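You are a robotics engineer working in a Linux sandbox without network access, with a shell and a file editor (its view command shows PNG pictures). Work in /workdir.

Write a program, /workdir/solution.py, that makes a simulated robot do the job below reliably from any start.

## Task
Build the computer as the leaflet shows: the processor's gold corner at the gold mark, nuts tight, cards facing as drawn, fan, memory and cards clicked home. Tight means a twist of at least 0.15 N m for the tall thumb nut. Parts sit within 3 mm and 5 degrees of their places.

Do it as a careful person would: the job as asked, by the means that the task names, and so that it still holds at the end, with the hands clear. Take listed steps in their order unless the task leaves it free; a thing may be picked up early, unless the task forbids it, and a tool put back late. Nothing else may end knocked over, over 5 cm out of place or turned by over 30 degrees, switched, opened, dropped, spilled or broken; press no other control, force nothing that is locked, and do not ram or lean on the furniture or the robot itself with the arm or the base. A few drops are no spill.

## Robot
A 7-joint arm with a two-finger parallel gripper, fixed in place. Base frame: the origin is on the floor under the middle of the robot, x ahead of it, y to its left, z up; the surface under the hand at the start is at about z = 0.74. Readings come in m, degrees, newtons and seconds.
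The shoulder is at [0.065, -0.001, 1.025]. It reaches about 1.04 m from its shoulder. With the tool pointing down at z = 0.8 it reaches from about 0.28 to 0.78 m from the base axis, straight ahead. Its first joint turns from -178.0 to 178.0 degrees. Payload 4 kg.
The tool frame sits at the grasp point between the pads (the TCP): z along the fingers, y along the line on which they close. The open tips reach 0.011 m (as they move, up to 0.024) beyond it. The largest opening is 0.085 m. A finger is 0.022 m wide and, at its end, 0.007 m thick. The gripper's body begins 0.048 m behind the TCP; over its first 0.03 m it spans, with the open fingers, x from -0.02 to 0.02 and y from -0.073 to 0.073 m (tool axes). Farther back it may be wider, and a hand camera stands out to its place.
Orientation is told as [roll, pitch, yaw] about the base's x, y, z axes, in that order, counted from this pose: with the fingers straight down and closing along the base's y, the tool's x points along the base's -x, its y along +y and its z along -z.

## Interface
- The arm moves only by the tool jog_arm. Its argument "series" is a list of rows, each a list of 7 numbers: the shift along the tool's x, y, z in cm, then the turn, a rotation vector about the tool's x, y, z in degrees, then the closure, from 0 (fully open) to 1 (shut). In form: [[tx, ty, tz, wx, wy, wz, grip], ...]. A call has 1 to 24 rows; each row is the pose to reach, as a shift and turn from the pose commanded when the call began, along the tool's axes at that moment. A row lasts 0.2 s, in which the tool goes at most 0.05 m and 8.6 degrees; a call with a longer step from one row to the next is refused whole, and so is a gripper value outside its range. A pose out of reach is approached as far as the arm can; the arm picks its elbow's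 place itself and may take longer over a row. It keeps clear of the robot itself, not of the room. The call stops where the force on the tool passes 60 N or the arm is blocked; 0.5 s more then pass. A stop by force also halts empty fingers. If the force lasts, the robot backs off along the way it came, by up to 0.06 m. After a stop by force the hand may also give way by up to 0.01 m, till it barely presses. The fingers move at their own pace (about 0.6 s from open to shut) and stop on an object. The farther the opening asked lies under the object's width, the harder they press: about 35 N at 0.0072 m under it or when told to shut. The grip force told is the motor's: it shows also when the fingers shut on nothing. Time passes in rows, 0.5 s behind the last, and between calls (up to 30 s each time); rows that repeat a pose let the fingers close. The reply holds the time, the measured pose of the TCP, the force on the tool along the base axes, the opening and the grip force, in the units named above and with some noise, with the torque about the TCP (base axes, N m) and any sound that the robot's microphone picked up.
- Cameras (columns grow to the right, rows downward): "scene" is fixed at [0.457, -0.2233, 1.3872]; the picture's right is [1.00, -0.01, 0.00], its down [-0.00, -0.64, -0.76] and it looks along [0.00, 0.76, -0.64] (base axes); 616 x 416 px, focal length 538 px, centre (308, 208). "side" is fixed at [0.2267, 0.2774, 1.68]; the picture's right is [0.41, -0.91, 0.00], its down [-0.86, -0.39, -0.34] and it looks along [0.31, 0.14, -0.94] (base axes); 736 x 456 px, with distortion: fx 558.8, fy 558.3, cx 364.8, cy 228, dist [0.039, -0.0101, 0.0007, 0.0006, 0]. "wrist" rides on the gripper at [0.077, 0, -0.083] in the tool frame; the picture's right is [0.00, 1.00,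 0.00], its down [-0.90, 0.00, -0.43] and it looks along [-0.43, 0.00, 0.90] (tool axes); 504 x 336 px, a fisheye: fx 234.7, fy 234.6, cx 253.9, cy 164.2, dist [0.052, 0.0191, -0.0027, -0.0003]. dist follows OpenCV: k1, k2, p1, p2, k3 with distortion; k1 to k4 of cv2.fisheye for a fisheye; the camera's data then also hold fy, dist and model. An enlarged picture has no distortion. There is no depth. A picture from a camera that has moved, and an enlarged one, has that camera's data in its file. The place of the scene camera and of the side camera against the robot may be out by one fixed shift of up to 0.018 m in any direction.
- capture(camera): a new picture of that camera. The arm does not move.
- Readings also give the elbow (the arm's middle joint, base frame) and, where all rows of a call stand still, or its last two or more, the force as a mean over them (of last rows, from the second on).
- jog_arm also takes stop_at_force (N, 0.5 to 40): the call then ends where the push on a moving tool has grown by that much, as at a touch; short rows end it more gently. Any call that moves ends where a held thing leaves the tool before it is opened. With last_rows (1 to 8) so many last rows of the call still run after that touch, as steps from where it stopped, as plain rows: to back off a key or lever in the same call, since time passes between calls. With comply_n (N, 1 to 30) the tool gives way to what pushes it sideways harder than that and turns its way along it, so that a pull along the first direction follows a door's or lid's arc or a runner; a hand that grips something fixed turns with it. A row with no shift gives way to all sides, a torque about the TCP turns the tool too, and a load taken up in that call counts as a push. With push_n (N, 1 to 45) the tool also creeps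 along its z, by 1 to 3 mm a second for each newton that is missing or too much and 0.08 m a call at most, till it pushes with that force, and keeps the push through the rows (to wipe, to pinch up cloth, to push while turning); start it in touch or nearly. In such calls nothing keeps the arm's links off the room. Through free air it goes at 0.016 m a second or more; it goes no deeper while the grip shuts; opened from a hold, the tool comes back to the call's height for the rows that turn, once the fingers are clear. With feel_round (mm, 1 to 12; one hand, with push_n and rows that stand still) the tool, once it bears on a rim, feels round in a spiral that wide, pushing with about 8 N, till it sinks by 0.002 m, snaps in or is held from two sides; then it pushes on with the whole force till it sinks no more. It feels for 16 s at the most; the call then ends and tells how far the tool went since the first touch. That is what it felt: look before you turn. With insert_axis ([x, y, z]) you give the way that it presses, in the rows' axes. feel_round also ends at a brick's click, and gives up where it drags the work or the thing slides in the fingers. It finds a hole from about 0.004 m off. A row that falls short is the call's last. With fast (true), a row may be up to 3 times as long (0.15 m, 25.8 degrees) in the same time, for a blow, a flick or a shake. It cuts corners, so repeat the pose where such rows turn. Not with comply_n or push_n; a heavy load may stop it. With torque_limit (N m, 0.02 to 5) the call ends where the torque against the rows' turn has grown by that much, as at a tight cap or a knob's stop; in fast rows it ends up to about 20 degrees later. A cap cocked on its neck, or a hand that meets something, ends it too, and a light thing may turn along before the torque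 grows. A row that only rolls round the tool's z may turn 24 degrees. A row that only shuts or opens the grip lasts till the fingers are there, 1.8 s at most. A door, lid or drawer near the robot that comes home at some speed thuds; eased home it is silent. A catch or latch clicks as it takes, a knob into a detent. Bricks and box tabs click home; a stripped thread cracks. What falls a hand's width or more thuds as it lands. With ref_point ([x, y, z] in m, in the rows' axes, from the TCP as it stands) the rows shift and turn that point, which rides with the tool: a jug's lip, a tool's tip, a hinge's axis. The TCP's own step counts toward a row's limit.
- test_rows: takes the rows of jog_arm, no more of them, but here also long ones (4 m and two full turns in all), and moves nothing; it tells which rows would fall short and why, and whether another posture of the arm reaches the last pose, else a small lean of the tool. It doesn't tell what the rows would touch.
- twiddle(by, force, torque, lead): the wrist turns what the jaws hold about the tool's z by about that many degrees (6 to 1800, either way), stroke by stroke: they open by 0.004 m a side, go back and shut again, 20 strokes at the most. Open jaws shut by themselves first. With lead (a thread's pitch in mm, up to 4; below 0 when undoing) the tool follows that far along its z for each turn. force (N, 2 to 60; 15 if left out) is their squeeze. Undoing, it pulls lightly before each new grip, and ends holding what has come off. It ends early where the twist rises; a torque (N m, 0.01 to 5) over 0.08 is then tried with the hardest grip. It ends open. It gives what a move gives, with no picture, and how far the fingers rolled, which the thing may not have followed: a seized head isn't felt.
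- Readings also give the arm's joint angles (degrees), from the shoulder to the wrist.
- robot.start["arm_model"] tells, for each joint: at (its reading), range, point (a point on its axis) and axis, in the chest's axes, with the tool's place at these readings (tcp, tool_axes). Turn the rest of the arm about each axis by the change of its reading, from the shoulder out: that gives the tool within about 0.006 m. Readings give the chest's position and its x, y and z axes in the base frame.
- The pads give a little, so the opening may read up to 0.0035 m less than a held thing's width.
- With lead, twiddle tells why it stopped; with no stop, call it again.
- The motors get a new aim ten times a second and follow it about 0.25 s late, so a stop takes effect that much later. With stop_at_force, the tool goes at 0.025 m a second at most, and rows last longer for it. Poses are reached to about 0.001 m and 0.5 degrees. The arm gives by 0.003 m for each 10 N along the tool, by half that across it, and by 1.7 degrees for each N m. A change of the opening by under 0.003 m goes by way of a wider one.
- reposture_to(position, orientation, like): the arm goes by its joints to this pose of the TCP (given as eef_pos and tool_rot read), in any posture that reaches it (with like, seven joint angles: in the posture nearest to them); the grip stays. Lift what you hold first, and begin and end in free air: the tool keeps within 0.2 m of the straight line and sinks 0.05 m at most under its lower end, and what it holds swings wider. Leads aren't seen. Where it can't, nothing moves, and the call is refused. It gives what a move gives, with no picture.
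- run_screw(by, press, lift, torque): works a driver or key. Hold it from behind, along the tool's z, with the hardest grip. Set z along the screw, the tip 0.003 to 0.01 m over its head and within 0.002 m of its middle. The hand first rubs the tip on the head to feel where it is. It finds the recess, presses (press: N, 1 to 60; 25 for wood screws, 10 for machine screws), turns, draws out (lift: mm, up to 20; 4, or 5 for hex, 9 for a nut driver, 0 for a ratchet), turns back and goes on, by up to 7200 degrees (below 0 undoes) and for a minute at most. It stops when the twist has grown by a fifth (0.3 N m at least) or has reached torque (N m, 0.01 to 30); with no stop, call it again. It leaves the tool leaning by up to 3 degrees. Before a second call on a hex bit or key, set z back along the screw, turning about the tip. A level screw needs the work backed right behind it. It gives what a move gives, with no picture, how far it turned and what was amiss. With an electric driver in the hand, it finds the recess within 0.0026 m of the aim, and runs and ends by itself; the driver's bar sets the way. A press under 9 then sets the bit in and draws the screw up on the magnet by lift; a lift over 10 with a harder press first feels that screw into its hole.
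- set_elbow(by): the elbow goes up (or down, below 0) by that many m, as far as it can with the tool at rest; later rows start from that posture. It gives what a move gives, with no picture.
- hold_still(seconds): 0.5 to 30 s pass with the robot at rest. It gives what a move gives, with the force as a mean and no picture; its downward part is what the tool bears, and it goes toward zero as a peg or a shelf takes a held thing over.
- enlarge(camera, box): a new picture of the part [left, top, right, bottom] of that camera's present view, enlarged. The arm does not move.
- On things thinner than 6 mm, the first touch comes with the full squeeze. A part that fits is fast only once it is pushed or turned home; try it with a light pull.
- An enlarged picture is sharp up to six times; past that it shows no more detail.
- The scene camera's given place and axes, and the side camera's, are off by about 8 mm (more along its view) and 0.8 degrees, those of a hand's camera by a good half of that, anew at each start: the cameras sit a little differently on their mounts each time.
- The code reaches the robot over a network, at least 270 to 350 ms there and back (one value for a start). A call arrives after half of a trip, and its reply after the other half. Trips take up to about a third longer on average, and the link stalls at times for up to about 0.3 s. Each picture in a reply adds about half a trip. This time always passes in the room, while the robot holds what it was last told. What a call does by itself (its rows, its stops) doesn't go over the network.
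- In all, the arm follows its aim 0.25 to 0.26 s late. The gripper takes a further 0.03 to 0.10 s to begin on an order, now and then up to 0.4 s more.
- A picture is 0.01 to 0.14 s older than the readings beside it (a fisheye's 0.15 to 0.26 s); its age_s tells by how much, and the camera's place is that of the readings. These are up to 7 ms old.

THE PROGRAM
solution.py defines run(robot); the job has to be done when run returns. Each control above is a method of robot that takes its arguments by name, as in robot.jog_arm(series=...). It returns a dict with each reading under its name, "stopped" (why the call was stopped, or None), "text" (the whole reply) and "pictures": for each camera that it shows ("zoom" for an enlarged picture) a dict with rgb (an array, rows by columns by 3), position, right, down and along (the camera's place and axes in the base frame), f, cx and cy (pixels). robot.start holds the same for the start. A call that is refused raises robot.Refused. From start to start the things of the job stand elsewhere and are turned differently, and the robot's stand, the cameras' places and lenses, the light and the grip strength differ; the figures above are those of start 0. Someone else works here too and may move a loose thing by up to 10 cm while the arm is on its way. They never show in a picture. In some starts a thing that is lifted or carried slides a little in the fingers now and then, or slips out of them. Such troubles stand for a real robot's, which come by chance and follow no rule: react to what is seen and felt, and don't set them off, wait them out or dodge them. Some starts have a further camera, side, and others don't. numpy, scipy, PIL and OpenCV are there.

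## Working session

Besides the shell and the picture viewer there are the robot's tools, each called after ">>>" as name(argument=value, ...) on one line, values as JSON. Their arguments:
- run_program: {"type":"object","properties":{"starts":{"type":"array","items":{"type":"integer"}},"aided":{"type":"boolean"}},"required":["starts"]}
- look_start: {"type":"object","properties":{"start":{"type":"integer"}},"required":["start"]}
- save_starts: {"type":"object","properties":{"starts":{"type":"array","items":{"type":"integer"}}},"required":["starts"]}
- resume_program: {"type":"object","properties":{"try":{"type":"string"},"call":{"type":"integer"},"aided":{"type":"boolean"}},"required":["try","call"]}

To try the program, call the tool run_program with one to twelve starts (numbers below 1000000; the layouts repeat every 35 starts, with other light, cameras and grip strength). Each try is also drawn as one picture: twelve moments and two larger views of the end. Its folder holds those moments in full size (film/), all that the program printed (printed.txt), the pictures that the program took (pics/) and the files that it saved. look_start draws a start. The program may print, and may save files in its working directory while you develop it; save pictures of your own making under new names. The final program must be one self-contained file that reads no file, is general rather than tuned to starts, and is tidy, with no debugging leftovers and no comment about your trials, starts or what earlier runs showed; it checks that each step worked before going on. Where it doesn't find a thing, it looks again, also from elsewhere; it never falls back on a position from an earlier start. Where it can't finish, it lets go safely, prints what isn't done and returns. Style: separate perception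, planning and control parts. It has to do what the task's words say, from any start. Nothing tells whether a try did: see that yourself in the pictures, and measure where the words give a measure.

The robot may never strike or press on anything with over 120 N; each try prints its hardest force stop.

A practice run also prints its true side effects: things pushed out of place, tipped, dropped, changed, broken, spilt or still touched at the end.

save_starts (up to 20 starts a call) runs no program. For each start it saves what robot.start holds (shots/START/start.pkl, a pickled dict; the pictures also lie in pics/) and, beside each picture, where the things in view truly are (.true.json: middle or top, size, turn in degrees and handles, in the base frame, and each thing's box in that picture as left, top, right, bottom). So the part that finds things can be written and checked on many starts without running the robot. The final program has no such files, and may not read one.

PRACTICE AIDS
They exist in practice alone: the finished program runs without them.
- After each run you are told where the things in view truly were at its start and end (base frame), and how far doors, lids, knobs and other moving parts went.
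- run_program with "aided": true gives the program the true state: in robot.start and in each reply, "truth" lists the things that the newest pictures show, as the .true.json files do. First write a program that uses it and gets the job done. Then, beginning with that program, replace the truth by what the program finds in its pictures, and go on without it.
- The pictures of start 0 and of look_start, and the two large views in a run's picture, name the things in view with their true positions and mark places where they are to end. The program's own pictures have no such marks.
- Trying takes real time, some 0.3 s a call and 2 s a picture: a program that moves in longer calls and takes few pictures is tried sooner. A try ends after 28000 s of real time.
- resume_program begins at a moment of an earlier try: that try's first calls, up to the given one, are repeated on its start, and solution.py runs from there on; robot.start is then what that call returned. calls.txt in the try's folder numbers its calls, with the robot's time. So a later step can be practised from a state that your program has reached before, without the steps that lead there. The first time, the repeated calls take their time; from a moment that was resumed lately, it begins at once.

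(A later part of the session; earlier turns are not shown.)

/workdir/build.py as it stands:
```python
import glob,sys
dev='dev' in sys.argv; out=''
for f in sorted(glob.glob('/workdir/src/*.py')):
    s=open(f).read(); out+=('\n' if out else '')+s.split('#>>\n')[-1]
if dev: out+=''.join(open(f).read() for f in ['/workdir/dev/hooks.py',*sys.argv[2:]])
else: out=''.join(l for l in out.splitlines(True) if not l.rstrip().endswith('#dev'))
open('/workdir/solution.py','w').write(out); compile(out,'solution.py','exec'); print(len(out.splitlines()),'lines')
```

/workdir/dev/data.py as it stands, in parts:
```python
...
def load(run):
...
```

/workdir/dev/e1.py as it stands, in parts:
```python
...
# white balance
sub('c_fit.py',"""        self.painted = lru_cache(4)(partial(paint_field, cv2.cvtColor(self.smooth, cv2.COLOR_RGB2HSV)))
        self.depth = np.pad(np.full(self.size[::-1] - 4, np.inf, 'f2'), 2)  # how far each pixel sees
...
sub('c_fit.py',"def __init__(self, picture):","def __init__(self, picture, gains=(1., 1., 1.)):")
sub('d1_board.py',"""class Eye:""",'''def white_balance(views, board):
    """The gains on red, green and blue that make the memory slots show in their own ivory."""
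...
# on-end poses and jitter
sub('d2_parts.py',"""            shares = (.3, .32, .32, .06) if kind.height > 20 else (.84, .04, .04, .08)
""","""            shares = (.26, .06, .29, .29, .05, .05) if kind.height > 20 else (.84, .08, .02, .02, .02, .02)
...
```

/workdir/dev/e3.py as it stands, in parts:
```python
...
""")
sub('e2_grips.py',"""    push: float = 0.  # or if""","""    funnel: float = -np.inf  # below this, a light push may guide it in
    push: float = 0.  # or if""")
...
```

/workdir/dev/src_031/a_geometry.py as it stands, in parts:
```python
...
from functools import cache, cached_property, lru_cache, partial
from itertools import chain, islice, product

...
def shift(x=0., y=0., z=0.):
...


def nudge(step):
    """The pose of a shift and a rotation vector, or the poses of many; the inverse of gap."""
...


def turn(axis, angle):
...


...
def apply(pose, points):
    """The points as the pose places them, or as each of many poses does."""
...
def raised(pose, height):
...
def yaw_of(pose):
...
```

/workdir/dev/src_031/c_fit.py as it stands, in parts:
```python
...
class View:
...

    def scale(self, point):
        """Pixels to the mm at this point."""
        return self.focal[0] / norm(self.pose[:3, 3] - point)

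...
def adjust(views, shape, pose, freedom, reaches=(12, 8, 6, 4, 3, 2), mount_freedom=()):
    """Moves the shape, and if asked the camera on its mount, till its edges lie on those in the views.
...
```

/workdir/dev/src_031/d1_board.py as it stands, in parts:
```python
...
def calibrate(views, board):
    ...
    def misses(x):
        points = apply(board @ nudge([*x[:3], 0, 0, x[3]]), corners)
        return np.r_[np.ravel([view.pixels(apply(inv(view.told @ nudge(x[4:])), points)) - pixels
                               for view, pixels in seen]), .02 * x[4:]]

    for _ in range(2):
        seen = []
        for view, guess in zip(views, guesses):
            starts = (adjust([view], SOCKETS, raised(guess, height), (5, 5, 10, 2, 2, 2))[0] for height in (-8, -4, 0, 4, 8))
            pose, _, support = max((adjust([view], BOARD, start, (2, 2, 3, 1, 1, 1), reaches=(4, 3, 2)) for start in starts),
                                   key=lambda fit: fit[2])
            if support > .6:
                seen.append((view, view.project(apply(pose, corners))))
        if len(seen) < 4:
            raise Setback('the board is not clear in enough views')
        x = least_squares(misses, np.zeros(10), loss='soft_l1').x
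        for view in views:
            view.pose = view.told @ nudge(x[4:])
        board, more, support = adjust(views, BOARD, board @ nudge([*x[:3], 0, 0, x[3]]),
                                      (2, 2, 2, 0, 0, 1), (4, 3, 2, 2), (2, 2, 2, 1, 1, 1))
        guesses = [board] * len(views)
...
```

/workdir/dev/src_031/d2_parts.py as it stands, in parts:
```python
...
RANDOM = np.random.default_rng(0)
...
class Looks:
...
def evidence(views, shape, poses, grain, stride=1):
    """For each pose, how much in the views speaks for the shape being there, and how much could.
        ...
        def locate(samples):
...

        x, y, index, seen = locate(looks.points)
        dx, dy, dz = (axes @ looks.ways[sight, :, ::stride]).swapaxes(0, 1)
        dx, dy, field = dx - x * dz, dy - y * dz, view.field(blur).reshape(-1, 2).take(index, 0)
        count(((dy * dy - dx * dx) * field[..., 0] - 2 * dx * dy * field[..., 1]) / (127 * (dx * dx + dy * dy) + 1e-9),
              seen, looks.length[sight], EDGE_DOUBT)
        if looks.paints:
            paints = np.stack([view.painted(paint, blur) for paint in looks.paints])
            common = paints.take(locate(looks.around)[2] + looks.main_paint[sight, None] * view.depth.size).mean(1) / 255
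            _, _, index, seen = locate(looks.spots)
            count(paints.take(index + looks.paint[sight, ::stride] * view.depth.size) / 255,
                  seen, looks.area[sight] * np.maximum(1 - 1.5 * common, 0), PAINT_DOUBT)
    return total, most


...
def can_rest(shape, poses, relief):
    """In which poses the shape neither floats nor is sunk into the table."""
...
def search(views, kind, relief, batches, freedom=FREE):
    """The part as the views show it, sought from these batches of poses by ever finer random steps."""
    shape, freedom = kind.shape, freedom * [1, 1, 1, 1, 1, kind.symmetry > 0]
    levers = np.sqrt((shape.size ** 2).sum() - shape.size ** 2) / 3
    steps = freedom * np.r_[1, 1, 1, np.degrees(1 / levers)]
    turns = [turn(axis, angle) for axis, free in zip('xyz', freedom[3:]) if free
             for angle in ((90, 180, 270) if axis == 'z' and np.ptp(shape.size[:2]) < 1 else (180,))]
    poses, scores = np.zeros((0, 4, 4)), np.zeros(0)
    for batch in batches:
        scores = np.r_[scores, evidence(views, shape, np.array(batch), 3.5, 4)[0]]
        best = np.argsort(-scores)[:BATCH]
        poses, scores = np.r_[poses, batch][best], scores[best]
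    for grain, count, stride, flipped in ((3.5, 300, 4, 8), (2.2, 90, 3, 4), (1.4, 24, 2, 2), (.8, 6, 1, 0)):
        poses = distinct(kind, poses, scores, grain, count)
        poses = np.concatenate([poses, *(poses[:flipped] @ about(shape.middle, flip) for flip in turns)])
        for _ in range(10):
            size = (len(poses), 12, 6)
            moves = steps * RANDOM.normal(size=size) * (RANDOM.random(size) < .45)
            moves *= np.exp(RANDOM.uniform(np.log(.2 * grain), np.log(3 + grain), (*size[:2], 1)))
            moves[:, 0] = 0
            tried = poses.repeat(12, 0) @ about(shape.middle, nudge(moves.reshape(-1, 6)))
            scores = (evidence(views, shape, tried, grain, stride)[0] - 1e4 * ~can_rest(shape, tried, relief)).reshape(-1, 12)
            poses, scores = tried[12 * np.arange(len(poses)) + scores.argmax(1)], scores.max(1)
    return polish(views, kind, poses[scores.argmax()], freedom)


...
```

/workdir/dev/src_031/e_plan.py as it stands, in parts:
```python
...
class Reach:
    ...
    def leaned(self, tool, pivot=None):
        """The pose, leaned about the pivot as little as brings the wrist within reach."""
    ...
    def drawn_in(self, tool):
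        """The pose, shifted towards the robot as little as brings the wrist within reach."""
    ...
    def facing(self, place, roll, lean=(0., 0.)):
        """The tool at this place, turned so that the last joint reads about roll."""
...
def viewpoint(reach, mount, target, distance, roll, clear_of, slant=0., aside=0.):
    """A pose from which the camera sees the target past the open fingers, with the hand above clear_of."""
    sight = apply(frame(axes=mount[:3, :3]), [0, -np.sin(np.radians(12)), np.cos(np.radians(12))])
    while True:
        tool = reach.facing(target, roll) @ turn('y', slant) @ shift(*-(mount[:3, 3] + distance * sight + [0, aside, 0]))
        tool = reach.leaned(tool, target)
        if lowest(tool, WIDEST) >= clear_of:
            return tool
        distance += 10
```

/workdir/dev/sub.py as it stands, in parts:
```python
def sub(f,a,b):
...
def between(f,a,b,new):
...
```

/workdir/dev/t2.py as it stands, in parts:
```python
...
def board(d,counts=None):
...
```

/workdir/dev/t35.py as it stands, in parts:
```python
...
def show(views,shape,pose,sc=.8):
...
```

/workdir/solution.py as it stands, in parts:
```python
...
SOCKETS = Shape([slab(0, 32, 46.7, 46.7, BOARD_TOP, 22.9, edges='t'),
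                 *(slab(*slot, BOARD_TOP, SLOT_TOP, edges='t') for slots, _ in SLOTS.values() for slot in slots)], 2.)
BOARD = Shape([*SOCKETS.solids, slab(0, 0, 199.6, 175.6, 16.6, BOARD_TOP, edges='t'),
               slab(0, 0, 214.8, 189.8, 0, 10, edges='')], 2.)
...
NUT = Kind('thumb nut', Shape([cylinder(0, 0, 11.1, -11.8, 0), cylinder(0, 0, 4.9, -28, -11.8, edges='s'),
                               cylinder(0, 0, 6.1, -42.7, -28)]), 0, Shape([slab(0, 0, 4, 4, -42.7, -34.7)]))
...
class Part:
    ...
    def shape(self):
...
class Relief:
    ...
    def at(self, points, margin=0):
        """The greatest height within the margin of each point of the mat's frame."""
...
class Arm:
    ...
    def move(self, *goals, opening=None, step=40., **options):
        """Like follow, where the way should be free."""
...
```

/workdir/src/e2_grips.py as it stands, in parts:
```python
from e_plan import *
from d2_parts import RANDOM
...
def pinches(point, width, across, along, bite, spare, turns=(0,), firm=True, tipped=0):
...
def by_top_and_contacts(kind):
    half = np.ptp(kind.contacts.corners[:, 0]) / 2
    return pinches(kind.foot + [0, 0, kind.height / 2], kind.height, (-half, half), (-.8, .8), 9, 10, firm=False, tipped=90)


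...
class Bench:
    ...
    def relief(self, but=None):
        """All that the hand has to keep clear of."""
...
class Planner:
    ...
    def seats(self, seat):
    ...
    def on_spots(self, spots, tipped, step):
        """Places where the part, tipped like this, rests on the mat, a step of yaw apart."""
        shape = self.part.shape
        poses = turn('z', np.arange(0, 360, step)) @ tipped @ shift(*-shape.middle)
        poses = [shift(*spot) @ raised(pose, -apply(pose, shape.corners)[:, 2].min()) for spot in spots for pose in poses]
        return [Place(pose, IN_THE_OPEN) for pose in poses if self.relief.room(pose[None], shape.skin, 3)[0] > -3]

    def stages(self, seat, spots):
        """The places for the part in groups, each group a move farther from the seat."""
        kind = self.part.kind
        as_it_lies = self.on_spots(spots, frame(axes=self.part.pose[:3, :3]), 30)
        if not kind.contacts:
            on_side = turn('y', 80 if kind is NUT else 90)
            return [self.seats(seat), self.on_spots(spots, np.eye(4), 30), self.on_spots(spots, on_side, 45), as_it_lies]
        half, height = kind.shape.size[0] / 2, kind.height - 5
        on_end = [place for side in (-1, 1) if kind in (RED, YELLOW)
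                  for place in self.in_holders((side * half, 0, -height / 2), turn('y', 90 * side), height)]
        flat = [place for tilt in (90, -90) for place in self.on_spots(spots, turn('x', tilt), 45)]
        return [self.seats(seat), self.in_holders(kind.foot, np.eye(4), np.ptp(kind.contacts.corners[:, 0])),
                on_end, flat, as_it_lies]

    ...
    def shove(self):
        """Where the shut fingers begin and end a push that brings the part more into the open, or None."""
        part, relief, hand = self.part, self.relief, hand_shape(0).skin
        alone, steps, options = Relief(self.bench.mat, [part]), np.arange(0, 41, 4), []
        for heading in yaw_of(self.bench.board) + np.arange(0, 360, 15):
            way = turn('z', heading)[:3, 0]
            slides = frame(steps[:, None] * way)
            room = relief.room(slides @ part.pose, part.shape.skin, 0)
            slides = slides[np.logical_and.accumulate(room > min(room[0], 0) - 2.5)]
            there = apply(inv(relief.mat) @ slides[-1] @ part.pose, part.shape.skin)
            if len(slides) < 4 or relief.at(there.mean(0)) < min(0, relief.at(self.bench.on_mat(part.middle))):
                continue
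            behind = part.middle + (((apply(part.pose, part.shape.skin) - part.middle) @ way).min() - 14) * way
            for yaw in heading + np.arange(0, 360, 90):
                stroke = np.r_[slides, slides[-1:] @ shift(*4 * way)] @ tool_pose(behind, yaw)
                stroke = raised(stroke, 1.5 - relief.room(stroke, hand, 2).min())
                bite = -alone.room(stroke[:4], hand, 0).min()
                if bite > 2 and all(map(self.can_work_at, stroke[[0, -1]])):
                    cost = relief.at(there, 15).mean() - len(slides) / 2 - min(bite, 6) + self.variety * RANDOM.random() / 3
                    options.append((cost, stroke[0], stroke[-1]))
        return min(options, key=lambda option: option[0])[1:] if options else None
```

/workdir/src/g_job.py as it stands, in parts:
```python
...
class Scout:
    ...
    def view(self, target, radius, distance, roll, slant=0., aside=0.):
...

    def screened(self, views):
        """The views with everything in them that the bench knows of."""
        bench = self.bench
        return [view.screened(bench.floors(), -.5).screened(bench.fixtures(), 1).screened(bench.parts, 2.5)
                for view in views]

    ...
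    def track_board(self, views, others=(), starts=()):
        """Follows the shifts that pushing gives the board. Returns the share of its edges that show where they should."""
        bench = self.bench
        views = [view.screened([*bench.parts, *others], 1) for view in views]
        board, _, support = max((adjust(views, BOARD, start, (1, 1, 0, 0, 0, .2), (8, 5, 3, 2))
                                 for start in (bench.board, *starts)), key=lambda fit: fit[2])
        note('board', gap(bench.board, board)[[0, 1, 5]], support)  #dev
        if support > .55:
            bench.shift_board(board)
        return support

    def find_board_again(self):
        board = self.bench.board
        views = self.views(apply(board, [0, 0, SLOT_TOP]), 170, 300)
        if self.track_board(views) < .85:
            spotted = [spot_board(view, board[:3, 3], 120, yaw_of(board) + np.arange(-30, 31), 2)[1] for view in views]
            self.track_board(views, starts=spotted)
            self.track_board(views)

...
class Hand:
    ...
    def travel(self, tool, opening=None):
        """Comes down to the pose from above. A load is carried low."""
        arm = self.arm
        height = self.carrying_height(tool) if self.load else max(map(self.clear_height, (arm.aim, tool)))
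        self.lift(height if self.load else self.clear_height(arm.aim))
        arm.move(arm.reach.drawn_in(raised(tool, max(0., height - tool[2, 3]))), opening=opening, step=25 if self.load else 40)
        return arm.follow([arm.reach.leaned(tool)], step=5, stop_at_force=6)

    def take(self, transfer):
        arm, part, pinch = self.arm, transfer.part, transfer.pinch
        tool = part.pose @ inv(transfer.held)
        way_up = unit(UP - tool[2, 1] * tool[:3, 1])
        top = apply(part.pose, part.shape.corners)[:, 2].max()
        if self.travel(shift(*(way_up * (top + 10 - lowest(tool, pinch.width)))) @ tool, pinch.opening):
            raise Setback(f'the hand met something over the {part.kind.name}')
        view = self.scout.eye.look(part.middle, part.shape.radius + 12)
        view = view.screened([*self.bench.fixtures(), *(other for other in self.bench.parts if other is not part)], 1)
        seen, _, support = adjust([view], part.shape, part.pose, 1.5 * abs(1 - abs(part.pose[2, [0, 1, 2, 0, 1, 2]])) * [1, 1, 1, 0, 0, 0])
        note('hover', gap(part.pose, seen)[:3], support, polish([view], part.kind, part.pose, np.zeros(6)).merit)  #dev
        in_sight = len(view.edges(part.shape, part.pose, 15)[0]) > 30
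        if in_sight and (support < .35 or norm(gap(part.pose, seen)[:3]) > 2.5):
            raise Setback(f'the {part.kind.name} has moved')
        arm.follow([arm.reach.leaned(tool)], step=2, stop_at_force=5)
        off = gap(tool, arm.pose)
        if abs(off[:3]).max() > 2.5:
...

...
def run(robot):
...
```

```bash
cd /workdir; sed -n 271,520p src/g_job.py; cat dev/hooks.py exp/goon.py dev/sh.py dev/sub.py
```

```text
        return self.height()

    def comes_up(self, height):
        """Tries to lift the load by this much with a light pull; returns whether it came."""
        stuck = self.arm.follow([raised(self.arm.aim, height)], step=1, stop_at_force=7)
        if stuck:
            self.arm.ease()
        return not stuck

    def guide(self):
        """Pushes the load lightly into the funnel that it rests in; returns whether it went in.

        A card that is askew turns part of the way under the push, which tells how to turn it further.
        """
        goal = self.load.goal
        for _ in range(3):
            self.arm.press(12)
            off = self.carried @ inv(goal.pose)
            note('guided', gap(goal.pose, self.carried))  #dev
            if self.height() < goal.fit.caught + .5:
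                return True
            if abs(yaw_of(off)) < .25:
                break
            aside = (apply(off, middle := apply(goal.pose, self.load.part.shape.middle)) - middle)[:2]
            goal.pose = shift(*aside) @ about(middle, turn('z', yaw_of(off) + .7 * np.sign(yaw_of(off)))) @ goal.pose
            if self.tap((0, 0), goal.fit.hover - 2) < goal.fit.caught:
                return True
        return False

    def put(self):
        """Brings the load into its goal by feel: it taps around till it drops in, or pushes till it clicks."""
        arm, load, fit = self.arm, self.load, self.load.goal.fit
        off, angle = load.part.kind.misfit(load.goal.pose, self.carried)
        in_place = (fit.push or load.part.kind is NUT) and norm(off[:2]) < 1.5 and off[2] < 6.5 and angle < 4
        if not in_place:
            self.bring()
        arm.sounds, heights = '', {}
        start = None if in_place else max(fit.hover - 1.5, self.height() - 5.5)
        fingers_bear = -self.bench.relief().room(self.tool_at(0)[None], hand_shape(round(self.width)).skin, 0)[0]
        for aside in self.PUSHES if fit.push else self.TAPS:
            if heights and max(heights.values()) - min(heights.values()) > fit.rim:
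                aside = min(heights, key=heights.get)
            heights[aside] = height = self.tap(aside, start)
            if height > fit.hover + 16 or not self.holds():
                break
            if fit.push:
                arm.press(min(fit.push, self.squeeze - 2) if fit.stiff else fit.push)
                if 'snap' in arm.sounds or fit.stiff and self.height() < height - 2:
                    return
            elif height < max(fit.caught, fingers_bear + .8, max(heights.values()) - fit.rim):
                return
            elif height < fit.funnel and self.guide():
                return
            start = max(fit.hover - 2, max(heights.values()) + 3)
            if not self.comes_up(start - self.height()) and fit.push:
                return
        raise Setback(f'the {load.part.kind.name} does not go into its place')

    def press_home(self, part):
        """Presses the part, which stands in its seat, down with the shut finger tips."""
        arm = self.arm
        tip = [-11 * np.clip(arm.aim[2, 0] / .07, -1, 1), 0, tip_depth(0)]
        on_top = shift(*apply(part.pose, part.kind.foot * [1, 1, 0]) - apply(arm.aim, tip)) @ arm.aim
        arm.move(raised(arm.aim, on_top[2, 3] + 12 - arm.aim[2, 3]), step=4)
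        arm.move(raised(on_top, 12), opening=0, step=4)
        arm.grip(0)
        arm.follow([raised(on_top, -3)], step=.5, stop_at_force=3.5)
        note('touch', gap(on_top, arm.pose))  #dev
        arm.press(self.HOME_PUSH)

    def shove(self, part, start, end):
        """Pushes the part along with the shut fingers."""
        arm = self.arm
        if self.travel(start, 0):
            raise Setback(f'the hand met something beside the {part.kind.name}')
        arm.follow([end], step=2, stop_at_force=8)
        part.pose = shift(*(arm.pose - start)[:2, 3]) @ part.pose
        arm.follow([shift(*3 * unit((start - end)[:3, 3])) @ arm.aim], step=2)
        self.rise()

    def tighten(self):
        """Runs the nut that the fingers hold down its stud until it is tight."""
        arm, load = self.arm, self.load
        on_stud = load.goal.pose @ load.pinch.stance(0, 0)
        self.let_go(False)
        for twist, height in self.TWISTS:
            stopped = arm.command('twiddle', by=1080, force=15, torque=twist, lead=self.PITCH)
            note('twiddle', (arm.pose[:3, 3] - on_stud[:3, 3]), tilt_of(arm.pose), arm.reply['fingers rolled'], stopped)  #dev
            arm.grip(self.width + 8)
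            felt = re.search(r'([\d.]+) N m', stopped or '')
            if stopped and ('torque asked for' in stopped or felt and float(felt[1]) >= .18):
                return
            if stopped:
                break
            arm.move(arm.reach.leaned(arm.reach.facing(on_stud[:3, 3] + height * UP, arm.joints[6])), step=2)
        raise Setback('the nut does not come tight')

    def let_go(self, open_fingers=True):
        """Leaves the load where it is."""
        load = self.load
        self.bench.parts.append(replace(load.part, pose=self.carried, merit=load.part.merit * self.holds()))
        self.load = None
        if open_fingers:
            self.arm.grip(load.release)

    def deliver(self, transfer):
        """Takes the part to its goal, fastens it there if that is its seat, and withdraws."""
        self.take(transfer)
        practice(self)  #dev
        self.put()
        if transfer.goal.is_seat and transfer.part.kind is NUT:
            self.tighten()
        else:
            self.let_go()
        part = self.bench.parts[-1]
        part.pose, part.seated = transfer.goal.pose, transfer.goal.is_seat
        if transfer.goal.fit.stiff and 'snap' not in self.arm.sounds:
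            self.press_home(part)
        part.fast = part.seated and (part.kind is NUT or 'snap' in self.arm.sounds)
        self.rise()

    def withdraw(self):
        """Gets the hand empty and clear after a setback. What it holds goes back to where it came from."""
        arm, load = self.arm, self.load
        arm.ease()
        if self.holds() and norm(gap(load.part.pose, self.carried)[:3]) > 4:
            load.goal = Place(load.part.pose, IN_HOLDER if self.bench.on_stand(load.part) else IN_THE_OPEN)
            with suppress(Setback):
                self.put()
            with suppress(Setback):
                arm.follow([raised(arm.aim, -60)], step=1, stop_at_force=3)
        if self.load:
            self.let_go(self.holds())
        arm.follow([arm.reach.drawn_in(raised(arm.aim, max(0, self.clear_height(arm.aim) - arm.aim[2, 3])))], step=4)
        arm.straighten()


# ----------------------------------------------------------------- the job

def card_seats(kind, colour):
    return [(kind, shift(x, y, SLOT_TOP - 5) @ turn('z', 90 * (width > length)) @ shift(*-kind.foot))
            for x, y, length, width in SLOTS[colour][0]]


def leaflet_steps(mark):
    """The parts in the leaflet's order, each with its seat on the board."""
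    memory = sorted(card_seats(MEMORY, 'white'), key=lambda step: (step[1][0, 3] > 0, abs(step[1][0, 3])))
    return [(PROCESSOR, raised(mark, 26.5 - BOARD_TOP)), (SINK, raised(SOCKET, 29.5)),
            *((NUT, raised(STUDS[k], 72.2)) for k in (0, 2, 1, 3)), (FAN, raised(SOCKET, 68.5)), *memory,
            *card_seats(RED, 'red'), *card_seats(BLUE, 'blue'),
            *card_seats(YELLOW, 'yellow'), *card_seats(PURPLE, 'purple')]


class Builder:
    """Fits the parts one by one, and tries again after setbacks."""

    def __init__(self, scout, hand):
        self.scout, self.hand, self.bench, self.troubled = scout, hand, scout.bench, False

    def free_spots(self, planner):
        """A few empty places on the mat where the planner's part would be handy."""
        bench, radius = self.bench, min(planner.part.shape.radius + 5, 36)
        low, high = MAT.corners.min(0)[:2] + radius, MAT.corners.max(0)[:2] - radius
        places = lattice((*low, 0), (*high, 0), 15)
        places = places[planner.relief.at(places, int(radius)) == 0]
        room = sum(planner.relief.at(places, margin) <= 0 for margin in (30, 45, 60, 75))
        places = apply(bench.mat, places)
        places = places[np.argsort(abs(norm((places - planner.reach.shoulder)[:, :2], axis=1) - 500) / 60 - room)]
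        views, spots = self.scout.tile_views([bench.on_mat(places[0])]) if len(places) else [], []
        for place in places:
            if all(norm(place - spot) > 40 for spot in spots) and looks_empty(views, place, radius):
                spots.append(place)
        note('spots', [bench.on_mat(s) for s in spots[:3]])  #dev
        return spots[:3]

    def advance(self, kind, seat, variety):
        """Brings a part of this kind one move nearer to the seat."""
        bench, hand = self.bench, self.hand
        planner = Planner(hand.arm.reach, bench, self.scout.find(kind), variety)
        target = bench.board @ seat
        for sink in (part for part in bench.parts if kind is FAN and part.kind is SINK and part.seated):
            target[:2, 3] = sink.pose[:2, 3]
        transfer = (planner.first_move(planner.stages(target, []))
                    or planner.first_move(planner.stages(target, self.free_spots(planner))))
        if not transfer:
            if stroke := planner.shove():
                note('shove', bench.on_mat(stroke[0][:3, 3]), bench.on_mat(stroke[1][:3, 3]))  #dev
                hand.shove(planner.part, *stroke)
            raise Setback(f'the fingers have no room at the {kind.name}')
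        note('plan', PINCHES[kind].index(transfer.pinch), 'lean', 180 - tilt_of(transfer.part.pose @ inv(transfer.held)), 180 - tilt_of(transfer.goal.pose @ inv(transfer.held)), 'to', bench.on_mat(transfer.goal.pose[:3, 3]), tilt_of(transfer.goal.pose), 'area', transfer.pinch.grasp(inv(transfer.held)[None])[0])  #dev
        hand.deliver(transfer)

    def install(self, kind, seat):
        """Sees to it that a part of this kind is in the seat. Returns whether it is."""
        note('==', kind.name)  #dev
        setbacks = 0
        for attempt in range(24):
            try:
                if part := self.bench.occupant(kind, seat):
                    self.scout.confirm(part)
                    return True
                self.advance(kind, seat, 10. * (setbacks + attempt // 5))
            except Setback as setback:
                print(f'Setback with the {kind.name}: {setback}.')
                note('SETBACK', setback)  #dev
                setbacks, self.troubled = setbacks + 1, True
                with suppress(Setback):
                    self.hand.withdraw()
                    self.scout.find_board_again()
                if setbacks == 9:
                    break
        if WATCH.get('go on'): note('FAILED', kind.name); return True  #dev
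        return False

    def build(self, steps):
        """Takes the steps in order and, after any setback, checks the clicked parts again. Returns those not done."""
        for done, step in enumerate(steps):
            if not self.install(*step):
                return steps[done:]
        return [(kind, seat) for kind, seat in steps
                if self.troubled and SEATINGS[kind].push and not self.install(kind, seat)]


def run(robot):
    robot = watch(robot)  #dev
    arm = Arm(robot)
    scout = Scout(robot, arm)
    WATCH.update(scout=scout, arm=arm)  #dev
    for spin in (0, 20, 40, 10, 30):
        try:
            steps = leaflet_steps(scout.find_board(spin))
            scout.survey([kind for kind, _ in steps])
            break
        except Setback as setback:
            print(f'Setback while looking round: {setback}.')
    else:
        print('Nothing is done: the board could not be made out.')
        return
    builder = Builder(scout, Hand(arm, scout))
    WATCH.update(hand=builder.hand)  #dev
    steps = choose(steps)  #dev
    left = builder.build(steps)
    WATCH['save']()  #dev
    print('Not done: ' + ', '.join(kind.name for kind, _ in left) if left else 'The computer is built.')

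# ---- development hooks
import pickle as _pk, time as _tm, os as _os, random as _rnd
WATCH = {}
_LOG = open('log.txt', 'w', buffering=1)
np.set_printoptions(precision=1, suppress=True, linewidth=250)
def _fmt(x):
    if isinstance(x, (float, np.floating)): return f'{x:.2f}'
    if isinstance(x, str): return x.replace('\n', '; ')[:300]
    return str(x)
def note(*a):
    print(f"[{WATCH.get('n', 0)} {WATCH.get('t', 0):.0f}s]", *map(_fmt, a), file=_LOG)
def check(part):
    T = [t for t in WATCH.get('truth') or () if part.kind.name in t['name']]
    if T:
        t = min(T, key=lambda t: norm(1000 * np.array(t['centre']) - part.middle))
        note('  true off', part.middle - 1000 * np.array(t['centre']), 'tilt', tilt_of(part.pose), t['tilt'])
def practice(hand): pass
def choose(steps): return steps
def watch(robot):
    _os.makedirs('shots', exist_ok=True)
    class W:
        start, Refused = robot.start, robot.Refused
        def __getattr__(s, k):
            def call(**kw):
                r = getattr(robot, k)(**kw); WATCH['n'] = WATCH.get('n', 0) + 1; WATCH['t'] = r.get('time_s', WATCH.get('t', 0))
                if r.get('heard'): note('  heard', r['heard'])
                if r.get('stopped') and 'as much as was asked' not in r['stopped'] and k != 'twiddle': note('  stopped', k, r['stopped'])
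                if k == 'enlarge' and 'scout' in WATCH:
                    h, sc = WATCH.get('hand'), WATCH['scout']; L = h and h.load; b = sc.bench; WATCH['truth'] = r.get('truth')
                    _pk.dump(dict(pic=r['pictures']['zoom'], HE=sc.eye.correction, gains=sc.eye.gains, mount=sc.eye.mount, opening=WATCH['arm'].opening, board=b.board, mat=b.mat, truth=r.get('truth'),
                                  load=L and (L.part.kind.name, L.held, L.pinch.width), parts=[(p.kind.name, p.pose, p.seated, p.merit) for p in b.parts],
                                  stands=[(p.kind.name, p.pose) for p in b.stands]), open(f"shots/{WATCH['n']}.pkl", 'wb'))
                    if L and r.get('truth'):
                        T = WATCH['arm'].pose; m = apply(T @ L.held, L.part.kind.shape.middle)
                        t = min(r['truth'], key=lambda t: norm(1000 * np.array(t['centre']) - m))
                        note('  in hand', t['name'][:6], T[:3, :3].T @ (1000 * np.array(t['centre']) - m), 'tilt', t['tilt'], tilt_of(T @ L.held))
                return r
            return call
    WATCH['save'] = lambda: print('time', WATCH['t'], 'calls', WATCH['n'], 'cpu', round(_tm.process_time()))
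    return W()
START = int(_os.getcwd().split('start')[-1].split('_')[0]) if 'start' in _os.getcwd() else -1
LIMIT = 3300
_note0 = note
def note(*a):
    _note0(*a)
    if WATCH.get('t', 0) > LIMIT and a and a[0] in ('SETBACK', 'tap', 'seek'): raise RuntimeError('time limit')

WATCH['go on'] = True
import sys,time,pickle,glob,re,os; sys.path[:0]=['/workdir','/workdir/src','/workdir/dev']
os.environ['OMP_NUM_THREADS']=os.environ['OPENBLAS_NUM_THREADS']='1'
from g_job import *
import lay
cv2.setNumThreads(1)
from mont import mont
np.set_printoptions(precision=1,suppress=True,linewidth=200)
KINDS={k.name:k for k in (PROCESSOR,SINK,NUT,FAN,MEMORY,BLUE,RED,PURPLE,YELLOW)}
GAINS={'030_start180':(.86,1.,1.08)}
def shot(run,n):
    S=pickle.load(open(f'/workdir/runs/{run}/shots/{n}.pkl','rb')); v=View(S['pic'],S.get('gains',GAINS.get(run,(1.,1.,1.)))); v.pose=v.told@S['HE']; v.tool=v.told@inv(S['mount']); v.S=S; v.n=n
    return v.screened([Thing(Shape(hand_shape(round(S['opening'])).solids[:-1]), v.tool)], .7)
def ids(run): return sorted(int(os.path.basename(f)[:-4]) for f in glob.glob(f'/workdir/runs/{run}/shots/*.pkl'))
def draw(v,shape=None,T=None,sc=1.,col=(0,255,255),im=None):
    if im is None: im=cv2.resize(v.rgb[...,::-1],None,fx=sc,fy=sc,interpolation=cv2.INTER_AREA if sc<1 else cv2.INTER_CUBIC)
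    if shape is not None:
      for u in v.edges(shape,T)[1]:
        u=(u+.5)*sc-.5; cv2.circle(im,(int(u[0]*16),int(u[1]*16)),6,col,-1,cv2.LINE_AA,4)
    return im
import d1_board,d2_parts,e2_grips,g_job,f_arm
def _note(*a): print(*a)
for _m in (d1_board,d2_parts,e2_grips,g_job,f_arm): _m.note=_note
def sub(f,a,b):
    s=open('/workdir/src/'+f).read(); assert s.count(a)==1,(f,s.count(a),a); open('/workdir/src/'+f,'w').write(s.replace(a,b))
def between(f,a,b,new):
    s=open('/workdir/src/'+f).read(); i=s.index(a); j=s.index(b,i+1); open('/workdir/src/'+f,'w').write(s[:i]+new+s[j:])
```

```bash
cd /workdir; cp -r src dev/src_033; git mv 2>/dev/null; mv src/e_plan.py src/e1_plan.py; sed -i 's/from e_plan import/from e1_plan import/' src/*.py; grep -ln "e_plan" dev/*.py exp/*.py; grep -n "\.scale(" src/*.py dev/t30.py dev/t34.py dev/t35.py dev/t42.py dev/t51.py dev/t57.py dev/t60.py; grep -n "product" src/*.py
cd dev; cat > tidy1.py <<'EOF'
from sub import *
sub('a_geometry.py','import chain, islice, product','import chain, islice')
between('c_fit.py','    def scale(self, point):','    def screened(self','')
sub('d1_board.py','''            starts = (adjust([view], SOCKETS, raised(guess, height), (5, 5, 10, 2, 2, 2))[0] for height in (-8, -4, 0, 4, 8))
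            pose, _, support = max((adjust([view], BOARD, start, (2, 2, 3, 1, 1, 1), reaches=(4, 3, 2)) for start in starts),
                                   key=lambda fit: fit[2])
''','''            starts = (adjust([view], SOCKETS, raised(guess, height), (5, 5, 10, 2, 2, 2))[0]
                      for height in (-8, -4, 0, 4, 8))
            fits = (adjust([view], BOARD, start, (2, 2, 3, 1, 1, 1), reaches=(4, 3, 2)) for start in starts)
            pose, _, support = max(fits, key=lambda fit: fit[2])
''')
sub('d2_parts.py','''            common = paints.take(locate(looks.around)[2] + looks.main_paint[sight, None] * view.depth.size).mean(1) / 255
''','''            around = locate(looks.around)[2] + looks.main_paint[sight, None] * view.depth.size
            common = paints.take(around).mean(1) / 255
''')
sub('d2_parts.py','''            scores = (evidence(views, shape, tried, grain, stride)[0] - 1e4 * ~can_rest(shape, tried, relief)).reshape(-1, 12)
''','''            scores = evidence(views, shape, tried, grain, stride)[0] - 1e4 * ~can_rest(shape, tried, relief)
            scores = scores.reshape(-1, 12)
''')
sub('e1_plan.py','''        tool = reach.facing(target, roll) @ turn('y', slant) @ shift(*-(mount[:3, 3] + distance * sight + [0, aside, 0]))
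        tool = reach.leaned(tool, target)
''','''        ahead = mount[:3, 3] + distance * sight + [0, aside, 0]
        tool = reach.leaned(reach.facing(target, roll) @ turn('y', slant) @ shift(*-ahead), target)
''')
sub('e2_grips.py','''    return pinches(kind.foot + [0, 0, kind.height / 2], kind.height, (-half, half), (-.8, .8), 9, 10, firm=False, tipped=90)
''','''    point = kind.foot + [0, 0, kind.height / 2]
    return pinches(point, kind.height, (-half, half), (-.8, .8), 9, 10, firm=False, tipped=90)
''')
sub('e2_grips.py','''        poses = [shift(*spot) @ raised(pose, -apply(pose, shape.corners)[:, 2].min()) for spot in spots for pose in poses]
''','''        poses = [raised(pose, -apply(pose, shape.corners)[:, 2].min()) for pose in poses]
        poses = [shift(*spot) @ pose for spot in spots for pose in poses]
''')
sub('e2_grips.py','''            on_side = turn('y', 80 if kind is NUT else 90)
            return [self.seats(seat), self.on_spots(spots, np.eye(4), 30), self.on_spots(spots, on_side, 45), as_it_lies]
''','''            on_side = self.on_spots(spots, turn('y', 80 if kind is NUT else 90), 45)
            return [self.seats(seat), self.on_spots(spots, np.eye(4), 30), on_side, as_it_lies]
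''')
sub('e2_grips.py','''                    cost = relief.at(there, 15).mean() - len(slides) / 2 - min(bite, 6) + self.variety * RANDOM.random() / 3
                    options.append((cost, stroke[0], stroke[-1]))
''','''                    cost = relief.at(there, 15).mean() - len(slides) / 2 - min(bite, 6)
                    options.append((cost + self.variety * RANDOM.random() / 3, stroke[0], stroke[-1]))
''')
sub('g_job.py','''"""Follows the shifts that pushing gives the board. Returns the share of its edges that show where they should."""''',
 '''"""Follows the shifts that pushing gives the board. Returns the share of its edges that show."""''')
sub('g_job.py','''        arm.move(arm.reach.drawn_in(raised(tool, max(0., height - tool[2, 3]))), opening=opening, step=25 if self.load else 40)
''','''        above = arm.reach.drawn_in(raised(tool, max(0., height - tool[2, 3])))
        arm.move(above, opening=opening, step=25 if self.load else 40)
''')
sub('g_job.py','''        seen, _, support = adjust([view], part.shape, part.pose, 1.5 * abs(1 - abs(part.pose[2, [0, 1, 2, 0, 1, 2]])) * [1, 1, 1, 0, 0, 0])
''','''        sideways = np.r_[1.5 * abs(1 - abs(part.pose[2, :3])), 0, 0, 0]
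        seen, _, support = adjust([view], part.shape, part.pose, sideways)
''')
sub('g_job.py','''        load = self.load
        pose = raised(load.goal.pose @ shift(*np.r_[aside, 0] @ (turn('z', -yaw_of(load.goal.pose)) @ load.goal.pose)[:3, :3]), height)
''','''        load, goal = self.load, self.load.goal.pose
        pose = shift(*apply(turn('z', yaw_of(goal)), [*aside, height])) @ goal
''')
sub('g_job.py','''    def find_board_again(self):
''','''    def find_board_again(self):
        """Measures the board anew, and seeks it round about if it isn't where it was."""
''')
sub('g_job.py','''    def take(self, transfer):
''','''    def take(self, transfer):
        """Looks once more from just above the part, grips it and checks the grip by its width."""
''')
sub('g_job.py','''def run(robot):
''','''def run(robot):
    """Finds the board and the parts, and fits the parts in the leaflet's order."""
''')
EOF
python tidy1.py; cd ..; python build.py; awk 'length>120{print FILENAME": "FNR}' solution.py; grep -n "^# ----" solution.py; python -m pyflakes solution.py 2>&1 | head
python - <<'EOF'
import sys; sys.path[:0]=['/workdir/src']
from a_geometry import *
R=np.random.default_rng(1)
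for _ in range(3):
    g=nudge(R.normal(size=6)*60); aside=(1.3,-2); height=4
    a=raised(g @ shift(*np.r_[aside, 0] @ (turn('z', -yaw_of(g)) @ g)[:3, :3]), height)
    b=shift(*apply(turn('z', yaw_of(g)), [*aside, height])) @ g
    print(abs(a-b).max())
EOF
```

```text
dev/t13.py
src/a_geometry.py:12:from itertools import chain, islice, product
1840 lines
24:# ---------------------------------------------------------------- geometry
208:# --------------------------------------------------------- the kit's shapes
388:# -------------------------------------------------------------- perception
847:# ---------------------------------------------------------------- planning
1247:# ----------------------------------------------------------------- control
1744:# ----------------------------------------------------------------- the job
python3.13: No module named pyflakes
0.0
0.0
0.0
```

```bash
cd /workdir; sed -i 's/^LIMIT = 3300/LIMIT = 4500/' dev/hooks.py; (cd dev; python t42.py | grep -c NONE); python build.py dev exp/goon.py
```

```text
0
1918 lines
```

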